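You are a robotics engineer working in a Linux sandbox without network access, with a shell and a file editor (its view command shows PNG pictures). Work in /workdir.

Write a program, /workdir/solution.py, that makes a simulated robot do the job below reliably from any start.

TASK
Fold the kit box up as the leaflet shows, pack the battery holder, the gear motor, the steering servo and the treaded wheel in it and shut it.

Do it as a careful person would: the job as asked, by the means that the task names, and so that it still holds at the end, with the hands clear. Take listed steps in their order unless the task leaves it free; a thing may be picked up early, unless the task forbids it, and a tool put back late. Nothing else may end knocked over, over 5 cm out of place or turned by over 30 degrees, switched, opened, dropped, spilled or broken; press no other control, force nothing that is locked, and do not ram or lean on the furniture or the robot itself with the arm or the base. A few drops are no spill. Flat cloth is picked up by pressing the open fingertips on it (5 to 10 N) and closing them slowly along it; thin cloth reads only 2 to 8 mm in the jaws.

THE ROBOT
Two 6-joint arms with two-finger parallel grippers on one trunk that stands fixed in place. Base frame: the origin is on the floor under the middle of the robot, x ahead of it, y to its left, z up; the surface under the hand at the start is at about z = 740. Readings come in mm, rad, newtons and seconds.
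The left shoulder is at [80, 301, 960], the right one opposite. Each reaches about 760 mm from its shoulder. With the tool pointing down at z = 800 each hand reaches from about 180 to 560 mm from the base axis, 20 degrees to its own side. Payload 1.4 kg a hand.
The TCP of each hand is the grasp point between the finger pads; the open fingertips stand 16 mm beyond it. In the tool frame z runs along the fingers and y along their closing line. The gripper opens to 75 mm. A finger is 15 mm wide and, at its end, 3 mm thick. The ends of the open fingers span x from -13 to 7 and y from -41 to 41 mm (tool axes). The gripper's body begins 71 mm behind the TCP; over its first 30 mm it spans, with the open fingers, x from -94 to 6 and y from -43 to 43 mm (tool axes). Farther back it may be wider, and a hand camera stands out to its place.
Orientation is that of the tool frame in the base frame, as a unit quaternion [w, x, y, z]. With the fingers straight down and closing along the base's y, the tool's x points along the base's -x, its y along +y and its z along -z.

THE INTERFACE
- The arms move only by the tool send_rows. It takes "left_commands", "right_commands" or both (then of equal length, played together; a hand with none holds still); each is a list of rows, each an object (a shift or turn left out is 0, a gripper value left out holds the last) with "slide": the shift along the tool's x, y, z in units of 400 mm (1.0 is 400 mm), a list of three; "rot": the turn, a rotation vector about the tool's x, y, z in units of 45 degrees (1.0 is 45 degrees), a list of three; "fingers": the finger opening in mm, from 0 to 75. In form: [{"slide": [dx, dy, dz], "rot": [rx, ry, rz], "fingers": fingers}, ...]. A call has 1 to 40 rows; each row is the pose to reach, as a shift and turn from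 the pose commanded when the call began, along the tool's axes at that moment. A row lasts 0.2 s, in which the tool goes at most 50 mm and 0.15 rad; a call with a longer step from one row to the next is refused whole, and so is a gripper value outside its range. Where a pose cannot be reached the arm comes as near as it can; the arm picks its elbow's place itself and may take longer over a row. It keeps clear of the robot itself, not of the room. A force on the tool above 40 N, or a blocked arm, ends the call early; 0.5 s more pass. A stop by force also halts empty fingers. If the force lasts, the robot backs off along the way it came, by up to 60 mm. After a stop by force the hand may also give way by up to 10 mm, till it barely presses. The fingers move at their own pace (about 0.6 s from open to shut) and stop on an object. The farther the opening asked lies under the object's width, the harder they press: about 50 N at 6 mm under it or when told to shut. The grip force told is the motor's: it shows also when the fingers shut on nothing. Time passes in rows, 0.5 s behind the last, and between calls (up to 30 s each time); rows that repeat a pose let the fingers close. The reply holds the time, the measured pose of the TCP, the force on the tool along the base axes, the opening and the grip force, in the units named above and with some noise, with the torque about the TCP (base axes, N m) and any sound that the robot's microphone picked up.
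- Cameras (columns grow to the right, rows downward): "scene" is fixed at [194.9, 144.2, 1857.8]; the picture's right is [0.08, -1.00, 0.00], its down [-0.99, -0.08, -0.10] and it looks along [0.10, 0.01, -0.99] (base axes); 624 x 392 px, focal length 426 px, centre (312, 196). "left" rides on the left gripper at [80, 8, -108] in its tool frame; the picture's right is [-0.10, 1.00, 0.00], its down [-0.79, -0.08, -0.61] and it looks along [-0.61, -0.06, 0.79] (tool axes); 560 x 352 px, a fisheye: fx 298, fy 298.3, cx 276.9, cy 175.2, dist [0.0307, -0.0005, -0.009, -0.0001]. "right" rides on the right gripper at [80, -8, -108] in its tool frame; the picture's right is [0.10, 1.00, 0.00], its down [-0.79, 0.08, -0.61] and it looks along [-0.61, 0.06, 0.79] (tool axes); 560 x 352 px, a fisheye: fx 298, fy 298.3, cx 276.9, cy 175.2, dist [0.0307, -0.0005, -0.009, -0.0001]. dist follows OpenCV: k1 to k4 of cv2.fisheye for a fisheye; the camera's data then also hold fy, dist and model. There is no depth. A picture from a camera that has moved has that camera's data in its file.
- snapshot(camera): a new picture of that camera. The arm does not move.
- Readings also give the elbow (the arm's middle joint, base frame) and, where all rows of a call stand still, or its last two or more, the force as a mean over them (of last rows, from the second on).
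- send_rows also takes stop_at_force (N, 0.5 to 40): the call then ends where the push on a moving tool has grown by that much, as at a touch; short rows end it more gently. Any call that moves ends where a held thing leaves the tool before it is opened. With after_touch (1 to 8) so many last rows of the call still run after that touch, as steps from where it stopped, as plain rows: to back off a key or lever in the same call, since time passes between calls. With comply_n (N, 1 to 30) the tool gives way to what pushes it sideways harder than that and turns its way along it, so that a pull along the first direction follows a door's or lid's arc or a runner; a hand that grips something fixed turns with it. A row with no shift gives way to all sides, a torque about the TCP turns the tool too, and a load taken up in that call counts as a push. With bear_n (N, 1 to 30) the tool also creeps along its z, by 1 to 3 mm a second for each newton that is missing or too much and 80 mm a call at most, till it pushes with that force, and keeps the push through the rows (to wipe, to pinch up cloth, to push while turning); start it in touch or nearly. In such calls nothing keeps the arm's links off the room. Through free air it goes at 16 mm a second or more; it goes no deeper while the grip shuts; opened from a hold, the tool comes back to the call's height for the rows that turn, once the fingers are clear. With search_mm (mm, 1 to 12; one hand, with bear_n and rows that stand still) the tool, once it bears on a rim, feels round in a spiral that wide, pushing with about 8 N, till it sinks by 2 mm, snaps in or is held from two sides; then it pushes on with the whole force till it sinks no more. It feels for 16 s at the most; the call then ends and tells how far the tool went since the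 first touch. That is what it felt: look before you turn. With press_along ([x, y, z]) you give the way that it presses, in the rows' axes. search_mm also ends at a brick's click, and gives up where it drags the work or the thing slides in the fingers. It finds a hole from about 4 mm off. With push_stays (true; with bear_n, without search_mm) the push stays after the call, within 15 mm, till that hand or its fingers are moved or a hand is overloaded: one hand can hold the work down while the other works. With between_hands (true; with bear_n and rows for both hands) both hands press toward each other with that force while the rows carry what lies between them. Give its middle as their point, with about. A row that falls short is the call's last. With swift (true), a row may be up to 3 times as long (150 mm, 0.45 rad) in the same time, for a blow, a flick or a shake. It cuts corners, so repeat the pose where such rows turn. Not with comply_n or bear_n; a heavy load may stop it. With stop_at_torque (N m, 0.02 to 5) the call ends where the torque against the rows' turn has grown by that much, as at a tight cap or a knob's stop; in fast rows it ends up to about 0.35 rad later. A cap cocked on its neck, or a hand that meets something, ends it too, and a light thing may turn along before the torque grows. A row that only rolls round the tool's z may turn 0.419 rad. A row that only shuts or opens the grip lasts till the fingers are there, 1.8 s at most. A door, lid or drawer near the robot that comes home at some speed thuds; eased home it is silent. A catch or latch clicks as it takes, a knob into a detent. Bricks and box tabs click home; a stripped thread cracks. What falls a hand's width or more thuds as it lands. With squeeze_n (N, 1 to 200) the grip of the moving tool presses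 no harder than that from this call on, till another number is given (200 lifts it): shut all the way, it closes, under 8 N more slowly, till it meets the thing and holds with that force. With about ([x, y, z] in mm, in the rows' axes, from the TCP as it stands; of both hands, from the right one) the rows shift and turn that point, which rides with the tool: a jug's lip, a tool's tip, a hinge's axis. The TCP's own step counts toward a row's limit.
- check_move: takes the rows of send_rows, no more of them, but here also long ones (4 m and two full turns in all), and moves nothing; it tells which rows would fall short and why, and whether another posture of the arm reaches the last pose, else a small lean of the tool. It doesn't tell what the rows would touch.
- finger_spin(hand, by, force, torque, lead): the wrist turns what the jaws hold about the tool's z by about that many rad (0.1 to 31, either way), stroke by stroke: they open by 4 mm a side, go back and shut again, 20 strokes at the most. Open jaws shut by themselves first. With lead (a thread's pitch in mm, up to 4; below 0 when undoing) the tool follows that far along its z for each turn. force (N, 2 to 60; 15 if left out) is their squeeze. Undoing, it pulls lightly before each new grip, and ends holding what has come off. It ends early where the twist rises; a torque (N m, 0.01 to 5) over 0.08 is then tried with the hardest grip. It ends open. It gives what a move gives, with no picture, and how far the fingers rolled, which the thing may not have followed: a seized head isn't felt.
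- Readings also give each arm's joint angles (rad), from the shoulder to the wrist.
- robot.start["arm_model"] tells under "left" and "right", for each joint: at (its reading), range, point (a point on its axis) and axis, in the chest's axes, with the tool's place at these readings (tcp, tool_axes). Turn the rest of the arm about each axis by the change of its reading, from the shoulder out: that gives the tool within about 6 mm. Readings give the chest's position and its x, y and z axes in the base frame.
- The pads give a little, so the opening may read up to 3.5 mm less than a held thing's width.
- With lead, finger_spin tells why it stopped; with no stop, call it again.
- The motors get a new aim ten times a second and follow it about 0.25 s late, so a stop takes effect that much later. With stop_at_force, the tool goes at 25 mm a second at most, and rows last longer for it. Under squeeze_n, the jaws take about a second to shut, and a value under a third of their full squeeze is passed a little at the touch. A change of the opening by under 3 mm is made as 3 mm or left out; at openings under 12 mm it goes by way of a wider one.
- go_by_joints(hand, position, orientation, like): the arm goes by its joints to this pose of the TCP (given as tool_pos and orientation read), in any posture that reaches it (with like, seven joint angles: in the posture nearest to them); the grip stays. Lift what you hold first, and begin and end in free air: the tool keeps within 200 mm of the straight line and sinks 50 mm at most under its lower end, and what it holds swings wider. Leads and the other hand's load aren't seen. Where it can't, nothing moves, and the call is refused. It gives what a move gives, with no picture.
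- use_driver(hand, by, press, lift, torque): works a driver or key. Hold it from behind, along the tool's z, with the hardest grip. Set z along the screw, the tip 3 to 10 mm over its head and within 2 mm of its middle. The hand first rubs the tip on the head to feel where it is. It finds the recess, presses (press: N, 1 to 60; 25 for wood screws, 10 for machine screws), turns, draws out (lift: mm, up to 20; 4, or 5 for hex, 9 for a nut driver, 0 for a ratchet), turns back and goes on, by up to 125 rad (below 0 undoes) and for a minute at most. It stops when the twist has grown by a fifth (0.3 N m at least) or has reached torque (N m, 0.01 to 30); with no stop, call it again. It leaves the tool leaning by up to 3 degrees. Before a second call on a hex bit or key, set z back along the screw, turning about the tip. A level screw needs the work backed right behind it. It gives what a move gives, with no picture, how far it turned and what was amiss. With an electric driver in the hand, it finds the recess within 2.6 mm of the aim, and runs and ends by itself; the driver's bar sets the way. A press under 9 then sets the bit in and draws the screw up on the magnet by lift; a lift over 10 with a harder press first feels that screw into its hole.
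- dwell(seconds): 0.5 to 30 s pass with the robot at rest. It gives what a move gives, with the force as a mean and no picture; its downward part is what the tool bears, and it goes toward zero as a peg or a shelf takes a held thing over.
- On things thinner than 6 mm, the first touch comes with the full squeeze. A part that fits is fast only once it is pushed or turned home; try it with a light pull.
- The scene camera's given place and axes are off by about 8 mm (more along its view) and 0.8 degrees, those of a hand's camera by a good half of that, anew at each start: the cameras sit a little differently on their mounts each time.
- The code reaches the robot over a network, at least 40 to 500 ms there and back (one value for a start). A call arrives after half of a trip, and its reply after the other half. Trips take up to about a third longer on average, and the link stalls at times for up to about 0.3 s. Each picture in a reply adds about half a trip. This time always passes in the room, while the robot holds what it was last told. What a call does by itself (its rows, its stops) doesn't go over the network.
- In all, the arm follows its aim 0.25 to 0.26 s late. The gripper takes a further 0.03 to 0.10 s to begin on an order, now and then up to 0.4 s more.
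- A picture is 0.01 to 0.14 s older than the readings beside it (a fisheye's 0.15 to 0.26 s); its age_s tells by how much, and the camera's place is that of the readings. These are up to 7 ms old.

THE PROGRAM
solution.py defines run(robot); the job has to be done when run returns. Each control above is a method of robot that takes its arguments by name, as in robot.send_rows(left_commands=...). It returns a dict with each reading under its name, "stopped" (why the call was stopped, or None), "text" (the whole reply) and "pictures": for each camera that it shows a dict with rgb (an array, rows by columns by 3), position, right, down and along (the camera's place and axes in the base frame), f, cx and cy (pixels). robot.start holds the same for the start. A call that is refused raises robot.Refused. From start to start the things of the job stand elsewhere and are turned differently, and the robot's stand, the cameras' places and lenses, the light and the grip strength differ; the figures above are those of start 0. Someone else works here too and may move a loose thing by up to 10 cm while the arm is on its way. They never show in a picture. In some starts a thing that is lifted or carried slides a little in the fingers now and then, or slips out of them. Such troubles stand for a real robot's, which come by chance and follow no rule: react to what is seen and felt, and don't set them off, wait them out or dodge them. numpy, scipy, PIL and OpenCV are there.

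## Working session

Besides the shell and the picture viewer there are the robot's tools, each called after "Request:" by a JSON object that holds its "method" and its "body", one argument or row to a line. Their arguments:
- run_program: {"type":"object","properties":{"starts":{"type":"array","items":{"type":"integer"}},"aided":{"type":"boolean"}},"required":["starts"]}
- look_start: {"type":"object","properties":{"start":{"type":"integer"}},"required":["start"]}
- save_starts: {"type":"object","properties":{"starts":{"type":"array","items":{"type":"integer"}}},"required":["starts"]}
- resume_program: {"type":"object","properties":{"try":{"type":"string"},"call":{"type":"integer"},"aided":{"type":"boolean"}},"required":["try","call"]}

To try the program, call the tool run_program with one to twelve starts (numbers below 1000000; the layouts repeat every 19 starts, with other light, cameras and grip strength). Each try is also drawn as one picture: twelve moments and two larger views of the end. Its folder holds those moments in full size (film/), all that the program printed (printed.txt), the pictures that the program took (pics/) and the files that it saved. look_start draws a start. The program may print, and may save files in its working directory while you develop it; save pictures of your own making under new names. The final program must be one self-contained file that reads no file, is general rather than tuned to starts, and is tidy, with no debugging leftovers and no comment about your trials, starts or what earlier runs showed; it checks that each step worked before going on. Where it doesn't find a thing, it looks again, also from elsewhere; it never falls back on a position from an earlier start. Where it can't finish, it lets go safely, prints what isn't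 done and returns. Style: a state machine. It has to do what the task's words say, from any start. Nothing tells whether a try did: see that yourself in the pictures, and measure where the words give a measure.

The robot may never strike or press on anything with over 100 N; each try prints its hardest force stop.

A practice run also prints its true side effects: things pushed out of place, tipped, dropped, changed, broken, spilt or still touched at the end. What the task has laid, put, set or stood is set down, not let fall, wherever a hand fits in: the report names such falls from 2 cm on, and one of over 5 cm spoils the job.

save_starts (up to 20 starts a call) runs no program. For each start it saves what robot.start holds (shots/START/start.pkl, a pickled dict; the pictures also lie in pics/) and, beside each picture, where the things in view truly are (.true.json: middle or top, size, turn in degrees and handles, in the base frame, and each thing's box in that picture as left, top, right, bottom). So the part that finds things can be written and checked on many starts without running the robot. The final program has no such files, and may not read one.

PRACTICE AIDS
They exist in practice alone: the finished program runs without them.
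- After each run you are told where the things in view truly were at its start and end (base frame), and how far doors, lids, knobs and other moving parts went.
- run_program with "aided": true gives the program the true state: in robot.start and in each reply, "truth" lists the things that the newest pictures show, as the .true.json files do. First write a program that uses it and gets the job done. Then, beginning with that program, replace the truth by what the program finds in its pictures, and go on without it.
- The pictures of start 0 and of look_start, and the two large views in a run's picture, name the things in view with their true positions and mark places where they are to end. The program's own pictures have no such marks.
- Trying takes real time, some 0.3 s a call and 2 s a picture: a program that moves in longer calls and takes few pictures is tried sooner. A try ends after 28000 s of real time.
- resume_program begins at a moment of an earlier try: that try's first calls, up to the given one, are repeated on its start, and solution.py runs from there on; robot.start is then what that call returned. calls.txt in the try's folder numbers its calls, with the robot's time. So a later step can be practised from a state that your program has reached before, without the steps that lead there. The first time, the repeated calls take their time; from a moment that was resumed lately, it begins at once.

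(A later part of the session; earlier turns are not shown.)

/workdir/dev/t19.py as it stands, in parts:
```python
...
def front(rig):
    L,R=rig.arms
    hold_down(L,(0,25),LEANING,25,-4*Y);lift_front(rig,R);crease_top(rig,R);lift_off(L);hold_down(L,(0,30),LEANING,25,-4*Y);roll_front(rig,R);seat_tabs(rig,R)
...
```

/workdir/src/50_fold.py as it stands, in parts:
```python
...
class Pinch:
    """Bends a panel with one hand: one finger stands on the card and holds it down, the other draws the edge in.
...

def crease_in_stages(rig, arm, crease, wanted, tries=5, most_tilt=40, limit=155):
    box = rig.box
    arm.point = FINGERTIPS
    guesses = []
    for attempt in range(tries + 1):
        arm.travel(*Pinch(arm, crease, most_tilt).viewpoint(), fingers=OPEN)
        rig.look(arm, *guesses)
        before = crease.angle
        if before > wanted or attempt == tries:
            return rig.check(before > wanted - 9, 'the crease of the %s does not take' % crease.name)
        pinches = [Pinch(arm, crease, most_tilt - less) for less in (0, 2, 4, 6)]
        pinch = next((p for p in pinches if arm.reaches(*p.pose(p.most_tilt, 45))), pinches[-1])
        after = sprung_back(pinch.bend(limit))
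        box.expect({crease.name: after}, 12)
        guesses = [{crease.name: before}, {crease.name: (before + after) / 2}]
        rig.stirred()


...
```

```bash
cd /workdir
tail -5 runs/083_start9/out.txt | cut -c1-130; sed -n '/CP 25/,$p' runs/083_start27/out.txt | grep -E '^[*=]|^L.*~|^#.* l ' | sed -E 's/crease_in_stages//; s/ r-?[0-9]+,-?[0-9]+,-?[0-9]+//; s/ boxerr[-0-9,]+//' | cut -c1-140 | tail -n +7
```

```text
#39 l put_down 122,393,75 e0,0,-4 r0,0,-0 F-5,0,1 o45 
#40 l pick_up 205,340,87 e0,1,-3 r0,0,0 F4,0,0 o75 
   part steering servo 626,203 moved 1,5,0 -4 67 left (195, 40)
!! TROUBLE fold_sides a pose is out of reach ['bring_to_station', 'lay_aside', 'move_part', 'pick_up'] 
    t 
*42 r bend -93,-50,22 e4,1,1 F-2,0,-20 o74 s-=45
L45 r  170/0.99/1923 d0,0,1 s- 45~2(45)
*50 r bend -60,-50,5 e-5,1,6 F1,-1,-29 o15/12 s-=129
*51 r bend -86,-50,20 e-4,4,2 F1,1,-22 o74 box=391,-168,741,0,0 s-=73
L54 r  180/1.00/1412 d-4,0,-0 s- 74~2(73)
*57 r bend -77,-50,14 e4,0,-1 F3,0,-27 o66 s-=81
*59 r bend -51,-50,5 e-2,0,6 F3,2,-25 o18/5 be-=-55 fe-=-55 s-=156
*60 r bend -74,-50,21 e2,1,0 F-1,0,-21 o74 be-=-32 fe-=-32 s-=91
L63 r  161/0.89/5217 d-1,0,-0 s- 92~2(91)
*68 r bend 102,-20,2 e-1,0,-2 F-6,-2,-24 o64/15 box=393,-168,741,0,0
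*69 r bend 88,-20,22 e-3,1,-8 F-8,0,-21 o52/5 box=390,-167,741,0,0 s+=48
*70 r bend 96,-20,22 e6,0,0 F0,1,-20 o74 s+=21
*71 r bend 96,-20,66 e-2,-1,-2 F5,2,0 o75 box=388,-168,742,-1,0
L73 r  129/0.87/5813 d3,-1,-0 s+ 22~2(21)
*77 r bend 81,-20,20 e-12,-3,-10 F-6,1,-26 o40 s+=98
*78 r bend 92,-20,23 e-1,-3,-0 F2,0,-23 o73 s+=47
L81 r  130/0.81/5835 d1,0,-1 s+ 48~2(47)
*84 r bend 89,-20,6 e-7,0,-3 F-2,1,-26 o66 s+=50
*86 r bend 59,-20,5 e0,-4,1 F0,0,-28 o15/14 box=386,-167,741,-1,0 s+=132
*87 r bend 85,-20,21 e6,-1,1 F1,-1,-21 o74 s+=75
L90 r  147/0.90/5274 d3,-3,1 s+ 75~2(75)
*94 r bend 76,-20,16 e-8,-1,-6 F-4,0,-26 o66 s+=81
*96 r bend 50,-20,5 e2,-2,2 F-2,0,-28 o18/11 be+=-28 box=383,-167,741,-1,0 fe+=-27 s+=148
*97 r bend 73,-20,22 e7,-1,2 F0,1,-20 o74 be+=-11 fe+=-10 s+=87
L100 r  143/0.89/5004 d4,-1,1 s+ 87~2(87)
== CP 100 fold_front_ears
*105 r bend -25,-148,1 e1,3,-0 F-1,2,-24 o66/8 box=383,-169,742,-2,0
*106 r bend -25,-134,22 e1,-2,-1 F-2,5,-27 o53/8 inner=49 top=7
*107 r bend -25,-143,23 e1,-6,2 F-1,1,-18 o73 inner=20 top=1
*108 r bend -25,-143,67 e1,0,1 F-3,0,2 o75 box=383,-167,742,-2,0
L110 r  233/0.79/4968 d2,1,-0 inner 22~2(20)
#111 l hold_down 0,150,14 e1,1,-0 F1,-1,-2 o75 
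#112 l hold_down 0,150,3 e-6,5,-4 F0,1,-25 o75 
*116 r turn_ear -81,-114,33 e-3,-1,0 F3,1,0 o14 fe-=-2
*117 r turn_ear -81,-114,33 e0,-1,1 F1,0,0 o2/54 fe-=12
*120 r turn_ear -52,-75,35 e3,1,1 F-1,1,1 o2/54 fe-=95 s-=85
L123 r turn_ear 182/0.83/5167 d-2,3,0 fe- 88~3(95)
*126 r turn_ear 80,-122,33 e0,0,-3 F-4,0,1 o14 fe+=2
*127 r turn_ear 80,-122,33 e-2,1,-1 F-3,1,0 o2/54 fe+=12
*130 r turn_ear 45,-74,36 e-5,3,-0 F3,0,-1 o2/54 fe+=95 s+=83
#132 l lift_off -4,152,73 e-3,1,-5 F1,-1,2 o75 
== CP 132 fold_front
#134 l hold_down 0,25,14 e2,0,5 F0,-1,-2 o75 
#135 l hold_down 0,25,3 e-8,4,-4 F1,-4,-27 o75 
*137 r follow -20,-105,85 e-1,4,4 F-2,3,1 o75/1 box=383,-169,741,-2,0 front=36 inner=32 top=7
*138 r follow -20,-105,85 e-1,2,2 F-2,2,1 o75/1 front=35
*139 r follow -20,-50,98 e2,1,1 F-1,2,-0 o75 front=72 inner=34
*140 r crease_top -20,-115,41 e1,0,-1 F-2,0,2 o75 front=33 inner=22 top=1
L141 r crease_top 156/0.83/1618 d2,1,-0 s+ 87~2(83) inner 18~2(22) fe- 88~3(95) fe+ 88~3(95) front 37~2(33)
*142 r crease_top -20,-111,44 e1,-2,-1 F-1,1,1 o14 front=43
*145 r crease_top -20,-111,44 e1,-3,-1 F-2,2,-0 o2/54 front=49 inner=11 top=-3
*146 r crease_top -20,-104,49 e1,-6,-2 F-3,4,0 o2/54 front=55 inner=12 top=-1
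== CP 146 deep
*147 l lift_off 3,25,73 e-1,2,-5 F-2,2,0 o75 box=383,-162,744,-2,2 front=46 inner=18 top=1
#148 l hold_down 0,235,14 e1,-1,-1 F-1,0,-1 o75 
#149 l hold_down 0,235,3 e-7,3,-3 F1,-3,-26 o75 
*150 r crease_top -20,-103,49 e-1,0,-4 F0,5,-4 o2/55 box=382,-161,742,-2,0 front=51 inner=24 top=4
*151 r crease_top -20,-101,49 e-1,3,-2 F-1,6,-9 o2/54 front=56 inner=37 top=12
*152 r crease_top -20,-103,46 e0,3,-3 F0,6,-9 o2/54 front=48 inner=43 top=38
*153 r crease_top -20,-106,43 e-1,3,-5 F3,7,-8 o2/54 front=41 inner=41 top=64
*154 r crease_top -20,-109,40 e-1,8,-1 F2,4,-12 o2/55 fe-=100 front=43 s-=87 top=74
*155 r crease_top -20,-110,41 e0,4,-4 F-2,1,-1 o2/54 fe-=96 front=38 inner=30 top=62
*156 r crease_top -20,-111,42 e1,2,1 F-1,-1,1 o2/54 front=40 inner=24 top=41
*157 r crease_top -20,-95,105 e-2,2,-1 F1,1,2 o25 front=34 inner=22 top=38
#158 l lift_off 0,235,73 e-3,1,-3 F-1,-1,1 o75 
#159 l hold_down 0,30,14 e1,-2,4 F0,0,-1 o75 
#160 l hold_down 0,30,3 e-7,2,-3 F-1,-3,-27 o75 
L162 r roll_front 189/0.84/1122 d0,0,0 s+ 88~2(83) inner -1~6(22) fe- 88~3(96) fe+ 88~3(95) front 44~2(34) top 48~5(38)
*163 r follow -25,-59,61 e-3,4,5 F-2,4,0 o75/1 front=74
*164 r follow -25,-67,51 e-1,-9,-0 F-1,6,-3 o51/18 front=52 inner=61 top=36
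*165 r follow -25,-66,42 e0,1,5 F-1,6,-4 o46/33 front=67 inner=102 top=2
*166 r follow -25,-68,32 e0,5,9 F2,6,-12 o46/53 fe+=100 fe-=99 front=71 s+=88 top=13
*167 r follow -25,-72,18 e0,8,19 F2,8,-22 o46/54 inner=104 s+=92 s-=92 top=18
*170 r roll_front -25,-69,32 e0,0,0 F-1,2,-5 o6/54 box=384,-160,743,-1,1 fe+=96 fe-=90 front=90 inner=6 s+=88 s-=90 top=7
```

```bash
cd /workdir && wc -l src/*.py && cat src/10_geom.py src/20_model.py
```

```text
   88 src/10_geom.py
  122 src/20_model.py
  187 src/30_vision.py
  157 src/35_table.py
  443 src/40_arm.py
   65 src/44_survey.py
   52 src/45_place.py
  181 src/46_parts.py
   83 src/47_plan.py
  225 src/50_fold.py
  115 src/60_lid.py
  141 src/70_run.py
 1859 total
"""Folds a mailer box from its flat blank, packs four parts in it and shuts it.

The arms work in the box's frame: its origin is the middle of the box's floor on the table, y runs toward
the lid and x away from the robot. Lengths are in mm, forces in N and crease angles in degrees.
"""
import re
from collections import namedtuple
from contextlib import suppress
from copy import copy, deepcopy
from functools import cached_property
from itertools import groupby, product

import cv2
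import numpy as np
from scipy.linalg import block_diag
from scipy.optimize import least_squares
from scipy.spatial.transform import Rotation

X, Y, UP = np.eye(3)
DOWN = np.diag([-1., 1., -1.])
NOTHING = np.zeros(3)


class Trouble(Exception):
    """A step did not work out."""


class NoWay(Trouble):
    """A planned move is out of reach or would meet something; none of it has been sent."""


def vec(*values):
    return np.array(values, float)


def sind(angle):
    return np.sin(np.radians(angle))


def cosd(angle):
    return np.cos(np.radians(angle))


def atand(y, x):
    return np.degrees(np.arctan2(y, x))


def norm(v):
    return np.linalg.norm(v, axis=-1)


def ramp(value, none, full):
    return np.clip((value - none) / (full - none), 0, 1).astype('f4')


def wrap(angle, period=360):
    return (angle + period / 2) % period - period / 2


def rot(turn):
    """Matrix of a rotation vector that is given in degrees."""
    angle = np.sqrt(np.dot(turn, turn))
    if angle < 1e-10:
        return np.eye(3)
    x, y, z = np.asarray(turn) / angle
    K = np.array([[0, -z, y], [z, 0, -x], [-y, x, 0]])
    return np.eye(3) + sind(angle) * K + (1 - cosd(angle)) * K @ K


def unrot(R):
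    return np.degrees(Rotation.from_matrix(R).as_rotvec())


def facing(yaw):
    """Tool axes with the fingers down; at 0 they close along y and the camera is on the robot's side."""
    return rot(UP * yaw) @ DOWN


def nearest_rotation(columns):
    u, _, v = np.linalg.svd(np.array(columns, float).T)
    return u @ v


def steps(start, end, size):
    """Evenly spaced values after start, up to and including end."""
    return np.linspace(start, end, int(abs(end - start) / size) + 2)[1:]


# ---------------------------------------------------------------- the box

def _mirrored(half):
    return half + [(-x, y) for x, y in half[::-1]]


# name: (parent, a point of the crease, direction away from it, outline), as the blank lies flat
PANELS = {
    'floor': (None, (0, 0), (0, 0), _mirrored([(86.5, -81.6), (86.5, 81.6)])),
    'front': ('floor', (0, -81.6), (0, -1), _mirrored([(86.5, -129.5), (86.5, -81.6)])),
    'top': ('front', (0, -129.5), (0, -1), _mirrored([(83, -136.6), (83, -129.5)])),
    'inner': ('top', (0, -136.6), (0, -1), _mirrored([(30, -180.5), (32, -183.5), (62, -183.5), (64, -180.5),
                                                      (81, -180.5), (83, -136.6)])),
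    'back': ('floor', (0, 81.6), (0, 1), _mirrored([(86.5, 81.6), (86.5, 129.5)])),
    'lid': ('back', (0, 129.5), (0, 1), _mirrored([(82.5, 129.5), (82.5, 282.5)])),
    'flap': ('lid', (0, 282.5), (0, 1), _mirrored([(75.7, 282.5), (65.7, 321.5)])),
}
for _s, _n in ((1, '+'), (-1, '-')):
    for _name, _parent, _at, _out, _outline in (
            ('side', 'floor', (86.5, 0), (1, 0), [(86.5, -78.2), (134, -78.2), (134, 78.2), (86.5, 78.2)]),
            ('front ear', 'side' + _n, (110, -78.2), (0, -1),
             [(88.5, -78.2), (88.5, -136.5), (121.5, -136.5), (131.8, -117.5), (131.8, -78.2)]),
            ('back ear', 'side' + _n, (110, 78.2), (0, 1),
             [(88.5, 78.2), (131.8, 78.2), (131.8, 115), (121.5, 133.4), (88.5, 133.4)]),
            ('wing', 'lid', (82.5, 215), (1, 0),
             [(82.5, 135), (95, 140.5), (110, 155.7), (121, 181), (121, 260), (82.5, 274.7)])):
        PANELS[_name + _n] = (_parent, (_s * _at[0], _at[1]), (_s * _out[0], _out[1]),
                              [(_s * x, y) for x, y in _outline[::_s]])
NAMES = list(PANELS)
MIDDLE = vec(0, 70, 0)      # of the blank
SLOT = [(29.3, -76.1), (29.3, -71.8), (65.3, -71.8), (65.3, -76.1)]


def panel_frames(angles):
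    """Turn and shift of each panel, from the flat blank to the box with these crease angles."""
    frames = {}
    for name, (parent, at, out, _) in PANELS.items():
        if parent is None:
            frames[name] = np.eye(3), np.zeros(3)
            continue
        R, t = frames[parent]
        pivot = np.array([*at, 1.5])
        Q = rot(vec(out[1], -out[0], 0) * angles.get(name, 0))
        frames[name] = R @ Q, t + R @ (pivot - Q @ pivot)
    return frames


def _rim_points(outlines, spacing):
    """Points along outlines, with their outward normals (none at a corner) and the number of their outline."""
    points, normals, owner = [], [], []
    for i, outline in enumerate(outlines):
        for a, b in zip(np.array(outline, float), np.roll(outline, -1, 0)):
            length = norm(b - a)
            n = max(1, round(length / spacing))
            for k in range(n):
                points.append([*(a + (b - a) * k / n), 1.5])
                normals.append(np.array([b[1] - a[1], a[0] - b[0], 0]) / length * (k > 0))
                owner.append(i)
    return np.array(points), np.array(normals), np.array(owner)


RIM, RIM_OUT, RIM_PANEL = _rim_points([PANELS[name][3] for name in NAMES], 4)
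SLOT_RIM, SLOT_OUT, _ = _rim_points([[(s * x, y) for x, y in SLOT[::s]] for s in (1, -1)], 1.5)


def folded(angles, points=RIM, owner=RIM_PANEL):
    frames = panel_frames(angles)
    R = np.array([frames[n][0] for n in NAMES])[owner]
    return np.einsum('nij,nj->ni', R, points) + np.array([frames[n][1] for n in NAMES])[owner]


def sprung_back(angle):
    """Where a crease comes to rest after it has been bent this far."""
    return max(0., .57 * (angle - 12.5))


class Box:
    """What is known of the box: its place, its crease angles and how sure these are."""

    def __init__(self):
        self.origin, self.yaw, self.mirror = vec(0, 0, 740), 0., 1
        self.angles = dict.fromkeys(NAMES[1:], 0.)
        self.doubt = {}

    @property
    def axes(self):
        """A box whose lid lies to the right has a mirrored frame, so the same moves serve with the arms swapped."""
        return rot(UP * self.yaw) * [self.mirror, 1, 1]

    def to_world(self, points):
        return points @ self.axes.T + self.origin

    def from_world(self, points):
        return (points - self.origin) @ self.axes

    def pose_from_world(self, point, turn):
        return self.from_world(point), self.axes.T @ turn * [1, self.mirror, 1]

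    def moved(self, place):
        """The same box at another place (x, y, yaw)."""
        box = copy(self)
        box.origin, box.yaw = vec(*place[:2], self.origin[2]), place[2]
        return box

    @property
    def place(self):
        return vec(*self.origin[:2], self.yaw)

    @property
    def rim(self):
        """Points along the edges of all panels, in the base frame."""
        return self.to_world(folded(self.angles))

    @property
    def footprint(self):
        return silhouette(cells(self.rim), GRID.shape[:2])

    def expect(self, angles, doubt=8.):
        self.angles.update(angles)
        self.doubt.update(dict.fromkeys(angles, doubt))
```

```bash
cd /workdir && cat src/50_fold.py src/70_run.py
```

```text
# ---------------------------------------------------------------- creasing

LEANING = rot(X * -38) @ facing(-90)


class Crease:
    """A panel that hinges on card which lies on the table."""

    def __init__(self, box, name, at, out, length, yaw):
        self.box, self.name, self.length, self.turn = box, name, length, facing(yaw)
        self.hinge, self.out, self.axis = vec(*at, 1.5), out, np.cross(out, UP)

    @property
    def angle(self):
        return self.box.angles[self.name]

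    def ray(self, angle):
        return self.out * cosd(angle) + UP * sind(angle)

    def edge(self, angle, radius=None):
        """A point of the panel's outer face."""
        return self.hinge + (radius or self.length) * self.ray(angle) + 1.5 * self.ray(angle - 90)


class Pinch:
    """Bends a panel with one hand: one finger stands on the card and holds it down, the other draws the edge in.

    The hand rolls over its standing finger so that the edge never has to slip on the other finger's pad.
    """

    def __init__(self, arm, crease, most_tilt):
        self.arm, self.crease, self.most_tilt = arm, crease, most_tilt
        self.start = max(crease.angle, 0)
        height = crease.edge(self.start)[2]
        self.depth = deepest = height - min(2, height / 3)
        for _ in range(4):
            self.first_tilt = np.degrees(np.arcsin((height - self.depth - 3) / OPEN))
            reach = crease.ray(self.first_tilt) * (OPEN - 5)
            self.foot = (self.finger(self.start, self.first_tilt) - reach) * [1, 1, 0] + 3 * UP
            self.depth = min(deepest, max(10, crease.length - norm(self.foot - crease.hinge) * sind(most_tilt - 2)))

    def finger(self, angle, tilt):
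        """Place of the drawing fingertip."""
        return self.crease.edge(angle) + self.crease.ray(max(tilt - 90, angle - 180)) * self.depth

    def shape(self, angle):
        """Tilt and opening of the hand when the panel stands at this angle."""
        out = self.crease.out
        span = self.crease.edge(angle) - self.foot
        tilt = atand(span[2], span @ out) - np.degrees(np.arcsin(min(1, self.depth / norm(span))))
        span = self.finger(angle, tilt if norm(span) > self.depth * 1.2 else 0) - self.foot
        return atand(span[2], span @ out), norm(span)

    def pose(self, tilt, opening, lift=0):
        crease = self.crease
        return self.foot + crease.ray(tilt) * opening / 2 + UP * lift, rot(crease.axis * tilt) @ crease.turn

    def lean(self, tilt, opening, carried=0., draw=0., press=24., **how):
        """Queues a move with the hand pressing down; carried is the part of that which the drawing finger bears."""
        crease, press = self.crease, press + tilt / 10
        torque = crease.axis * ((press / 2 - carried) * opening * cosd(tilt))
        return self.arm.to(*self.pose(tilt, opening), -press * UP - draw * crease.out, torque, **how)

    def viewpoint(self):
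        """A pose from which the panel's edge shows against the table: from outside while it is low, else from inside."""
        crease, above = self.crease, UP * (self.crease.edge(self.start)[2] + 25)
        if self.start > 60:
            return crease.hinge - crease.out * 55 + above, crease.turn
        swung = rot(np.cross(crease.turn[:, 0], crease.out) * 30) @ crease.turn
        return crease.hinge + crease.out * (crease.length - 20) + above, swung

    def bend(self, limit):
        """Bends the panel as far as the hand may tilt, and tells how far that is."""
        arm, tilt, reached = self.arm, self.first_tilt, self.start
        on_table, ahead = 6 * (self.depth < 6), 10 if self.start < 35 else 3
        squeeze = 13 if self.start < 20 else 18
        arm.to(*self.pose(tilt, OPEN, self.depth + 18)).to(*self.pose(tilt, OPEN, 8), step=12).settle().by(-8 * UP, step=4)
        self.lean(tilt, OPEN, on_table).go()
        arm.anchor()
        self.lean(tilt, OPEN, on_table, 4).wait(1, OPEN - 5 - ahead).go(squeeze)
        for angle in steps(self.start, limit, 5):
            if self.shape(angle)[0] > self.most_tilt + 1:
                break
            reached = angle
            self.roll_to(angle, 5, ahead)
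        arm.wait(25 if reached > 140 else 0).go(squeeze)
        for angle in steps(reached, min(reached - 10, 100), 6):
            tilt = self.roll_to(angle, 0, -2)
        self.lean(tilt, OPEN, press=18, fingers=OPEN, step=4).go()
        arm.to().by(UP * (25 + OPEN / 2 * sind(tilt)), turn=self.crease.turn).go(FULL_SQUEEZE)
        return reached

    def roll_to(self, angle, draw, ahead):
        tilt, opening = self.shape(angle)
        carried = np.interp(angle, [self.start, self.start + 10, 105, 150], [0, -5, -3, 10 if draw else 0])
        self.lean(tilt, opening, carried, draw, 24 if draw else 19, fingers=max(12, opening - ahead))
        return tilt


def crease_in_stages(rig, arm, crease, wanted, tries=5, most_tilt=40, limit=155):
    box = rig.box
    arm.point = FINGERTIPS
    guesses = []
    for attempt in range(tries + 1):
        arm.travel(*Pinch(arm, crease, most_tilt).viewpoint(), fingers=OPEN)
        rig.look(arm, *guesses)
        before = crease.angle
        if before > wanted or attempt == tries:
            return rig.check(before > wanted - 9, 'the crease of the %s does not take' % crease.name)
        pinches = [Pinch(arm, crease, most_tilt - less) for less in (0, 2, 4, 6)]
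        pinch = next((p for p in pinches if arm.reaches(*p.pose(p.most_tilt, 45))), pinches[-1])
        after = sprung_back(pinch.bend(limit))
        box.expect({crease.name: after}, 12)
        guesses = [{crease.name: before}, {crease.name: (before + after) / 2}]
        rig.stirred()


def turn_ear(rig, arm, name, first):
    """Takes an ear by its faces and twists it right round, so that it springs back to square."""
    box = rig.box
    side, (x, y), (_, way), _ = PANELS[name]
    far = np.sign(x)
    arm.point = FINGERTIPS

    def hand(angle):
        R, t = panel_frames({side: 85, name: angle})[name]
        along, down = R[:, 1] * way * far, R[:, 0] * -far
        return R @ vec(far * 117, y + way * (41 + far * 4), 1.5) + t, np.c_[along, np.cross(down, along), down]

    tip, turn = hand(first)
    arm.travel(tip + 45 * UP, turn, fingers=OPEN, above=90)
    rig.look(arm)
    arm.to(hand(0)[0] + 30 * UP).settle(3).by(-30 * UP).to(fingers=30).to(tip, fingers=14).go()
    arm.wait(1, fingers=0).go()
    for angle in [*steps(first, 171, 6), *[171] * 35, *steps(171, 95, 6)]:
        arm.to(*hand(angle))
    arm.go()
    arm.wait(1, fingers=20).by(40 * UP).go()
    box.expect({name: 88}, 3)
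    rig.stirred(3, 1)


def lift_front(rig, arm):
    """Slips one finger under the edge of the inner wall and lifts it till the front wall stays ajar."""
    crease = Crease(rig.box, 'front', (-20, -81.6), -Y, 79.5, 0)
    arm.point = FINGERTIPS

    def hand(angle):
        tilt = np.interp(angle, [0, 95], [-55, -25])
        push = crease.ray(angle + 90) * np.interp(angle, [5, 20], [0, 3])
        return crease.edge(angle) - crease.ray(tilt) * OPEN / 2, rot(crease.axis * tilt) @ crease.turn, push, OPEN

    tip, turn = hand(5)[:2]
    arm.travel(tip - 25 * Y, turn, fingers=OPEN, above=110).settle(3).follow(hand, [5, 50, 90], 7)
    arm.to(*hand(70)[:2]).to(*hand(45)[:2])
    rig.box.expect({'front': 43, 'inner': 24})


def crease_top(rig, arm):
    """Grips the inner wall and the narrow top together and twists them over, so that the top's lower crease bends."""
    crease = Crease(rig.box, 'front', (-20, -81.6), -Y, 47.9, 0)

    def hand(front, top, press=0):
        tip = crease.hinge + crease.ray(front) * crease.length + crease.ray(front + top) * 4
        return tip, rot(crease.axis * (front + top - 90)) @ rot(Y * -15) @ crease.turn, -press * crease.ray(front)

    arm.to(*hand(50, 0))
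    rig.look(arm)
    arm.to(*hand(50, 0), fingers=30).to(*hand(55, 0), fingers=14).settle()
    arm.wait(1, fingers=0).go()
    arm.to(*hand(65, 0)).go()
    checkpoint(rig, 'deep')
    lift_off(arm.other)
    hold_down(arm.other, (0, 235), LEANING, 25, -4 * Y)
    for front, top, press in (65, 15, 10), (65, 40, 10), (60, 70, 10), (55, 90, 10), (50, 108, 10), (50, 80, 5), (50, 55, 0):
        arm.to(*hand(front, top, press)).go()
    arm.wait(1, fingers=25).by(crease.ray(105) * 65).go()
    rig.box.expect({'front': 45, 'top': 55, 'inner': 3})


# The outer fingertip's height, the hand's tilt, its opening and its downward push as it rolls the inner wall in.
FRONT_ROLL = np.array([(35, -42, OPEN, 0), (35, -42, 48, 0), (35, -20, 40, 2), (31, -3, 34, 3), (19, 6, 27, 3)])


def roll_front(rig, arm):
    """Raises the front wall on one finger, rolls the inner wall over the ears with the other and pinches it home."""
    crease = Crease(rig.box, 'front', (-25, -81.6), -Y, 56, 0)
    arm.point = FINGERTIPS

    def hand(finger, tilt, opening, push):
        return finger - crease.ray(tilt) * opening / 2, rot(crease.axis * tilt) @ crease.turn, push, opening

    def raising(angle):
        finger = crease.edge(angle) - crease.ray(max(angle, 48)) * 21
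        return hand(finger, -42, OPEN, crease.ray(angle + 90) * (1 + angle / 25))

    def rolling(stage):
        height, tilt, opening, down = (np.interp(stage, range(len(FRONT_ROLL)), column) for column in FRONT_ROLL.T)
        return hand(vec(-25, -85, height), tilt, opening, vec(0, 3, -down))

    tip, turn = raising(crease.angle)[:2]
    arm.travel(tip - 12 * Y, turn, fingers=OPEN, above=110)
    rig.look(arm)
    arm.follow(raising, [crease.angle, 84], 7, 10)
    arm.follow(rolling, range(len(FRONT_ROLL)), .25, 12, 3)
    for _ in range(6):
        opening = arm.opening
        arm.to(*hand(vec(-25, -85, 19), 6, opening, NOTHING)[:2], fingers=opening + 4).wait(1, fingers=0)
        for tilt in steps(6, -1, 2):
            arm.to(*hand(vec(-25, -83, 19), tilt, max(10, opening - 8), NOTHING)[:2])
        arm.wait(1).go()
        if arm.opening < 10.5:
            break
    checkpoint(rig, 'pinched')


def seat_tabs(rig, arm):
    """Lets the lightly pinching fingers slip down the front wall; they drag the inner wall's tabs into their slots."""
    arm.wait(2).go(13)
    for press in 12, 18, 22, 26:
        if rig.heard.count('click') < 2:
            arm.to(push=-press * UP).wait(3).go()
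    arm.to().wait(1, fingers=30).by(60 * UP).go(FULL_SQUEEZE)
    rig.box.expect(dict.fromkeys(('side-', 'side+', 'front ear-', 'front ear+', 'front', 'top', 'inner'), 90.), .1)



# ---------------------------------------------------------------- the steps of the job

def fold_sides(rig):
    park(rig.rear)
    for name, at, out, tilt in ('side-', (-86.5, -50), -X, 36), ('side+', (86.5, -20), X, 40):
        crease_in_stages(rig, rig.fore, Crease(rig.box, name, at, out, 47.5, 90), 83, 5, tilt, 170)


def fold_ears(rig, names, held_at, press, first):
    for name in names:
        if rig.box.angles[name] < 70:
            if not rig.rear.last.load.any():
                hold_down(rig.rear, held_at, LEANING, press)
            turn_ear(rig, rig.fore, name, first)
    lift_off(rig.rear)


def fold_front_ears(rig):
    crease_in_stages(rig, rig.fore, Crease(rig.box, 'inner', (-25, -136.6), -Y, 44, 0), 15, 2)
    fold_ears(rig, ('front ear-', 'front ear+'), (0, 150), 25, 12)


def fold_front(rig):
    rear, fore = rig.rear, rig.fore
    park(fore)
    hold_down(rear, (0, 25), LEANING, 25, -4 * Y)
    lift_front(rig, fore)
    crease_top(rig, fore)
    lift_off(rear)
    hold_down(rear, (0, 30), LEANING, 25, -4 * Y)
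    roll_front(rig, fore)
    seat_tabs(rig, fore)
    lift_off(rear)


def fold_back_ears(rig):
    fold_ears(rig, ('back ear-', 'back ear+'), (0, 265), 22, 20)


def fold_wings(rig):
    park(rig.fore)
    crease_in_stages(rig, rig.rear, Crease(rig.box, 'flap', (20, 282.5), Y, 38.7, 0), 47, 3, 38, 110)
    for name, at, out in ('wing+', (82.5, 220), X), ('wing-', (-82.5, 220), -X):
        crease_in_stages(rig, rig.rear, Crease(rig.box, name, at, out, 38.7, -90), 88, 3, 38, 178)


def fold_back(rig):
    lift_lid(rig, rig.rear)
    raise_back(rig, rig.rear)
    lift_off(rig.fore)


def pack(rig):
    look_inside(rig)
    for kind in KINDS:
        pack_part(rig, kind)


def shut(rig):
    lower_lid(rig)
    tuck_flap(rig)
    press_lid(rig)


# Places of the box (x, y, yaw) that suit the two arms best, for work on its front half and on its lid.
FOR_FRONT, FOR_LID = (386, -170, 3), (392, -90, 3)
Step = namedtuple('Step', 'title work station')
STEPS = [Step('folding the sides up', fold_sides, FOR_FRONT),
         Step('folding the front ears in', fold_front_ears, FOR_FRONT),
         Step('rolling the front wall over the ears', fold_front, FOR_FRONT),
         Step('folding the back ears in', fold_back_ears, FOR_FRONT),
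         Step('creasing the wings and the flap', fold_wings, FOR_LID),
         Step('folding the back wall up', fold_back, FOR_LID),
         Step('packing the parts', pack, None),
         Step('shutting the lid', shut, FOR_LID)]
MOST_TROUBLES = 4      # in one step


def let_go(rig):
    """Takes the load off both hands, sets down what they carry, opens them and lifts them clear."""
    for arm in rig.arms:
        arm.rows, arm.point = [], FINGERTIPS
    for arm in rig.fore, rig.rear:
        with suppress(Trouble):
            arm.to().go()
            if arm.carrying and arm.opening > 10:
                arm.to(vec(*arm.aim[:2], 6), step=12).go()
        arm.rows, arm.carrying = [], False
        with suppress(Trouble):
            arm.wait(2, fingers=min(OPEN, arm.opening + 16)).go(FULL_SQUEEZE)
            for height in range(int(arm.aim[2]) + 20, 110, 20):
                arm.to(vec(*arm.aim[:2], height)).go()
        arm.rows = []


class Job:
    """The state machine. Each state does its part and returns the next; any trouble leads to recover."""

    def __init__(self, robot):
        self.rig, self.steps, self.troubles = Rig(robot), list(STEPS), []

    def survey(self):
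        survey(self.rig, swing=[0, 0, 15, -15][len(self.troubles) % 4])
        return self.position

    def position(self):
        if self.steps[0].station and self.rig.box.angles['back'] < 8:
            bring_to_station(self.rig, self.steps)
        return self.work

    def work(self):
        self.steps[0].work(self.rig)
        self.steps, self.troubles = self.steps[1:], []
        return self.position if self.steps else self.finish

    def recover(self):
        let_go(self.rig)
        return self.survey if len(self.troubles) <= MOST_TROUBLES else self.finish

    def finish(self):
        for arm in self.rig.arms:
            with suppress(Trouble):
                park(arm)
        if self.steps:
            print('Not done: %s. Last trouble: %s.' % (', '.join(step.title for step in self.steps), self.troubles[-1]))
        else:
            print('The box is folded, packed and shut.')


def run(robot):
    job = Job(robot)
    state = job.survey
    while state:
        try:
            state = state()
        except Trouble as trouble:
            print('Trouble while %s: %s.' % (job.steps[0].title, trouble))
            job.troubles.append(str(trouble))
            state = job.recover
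```

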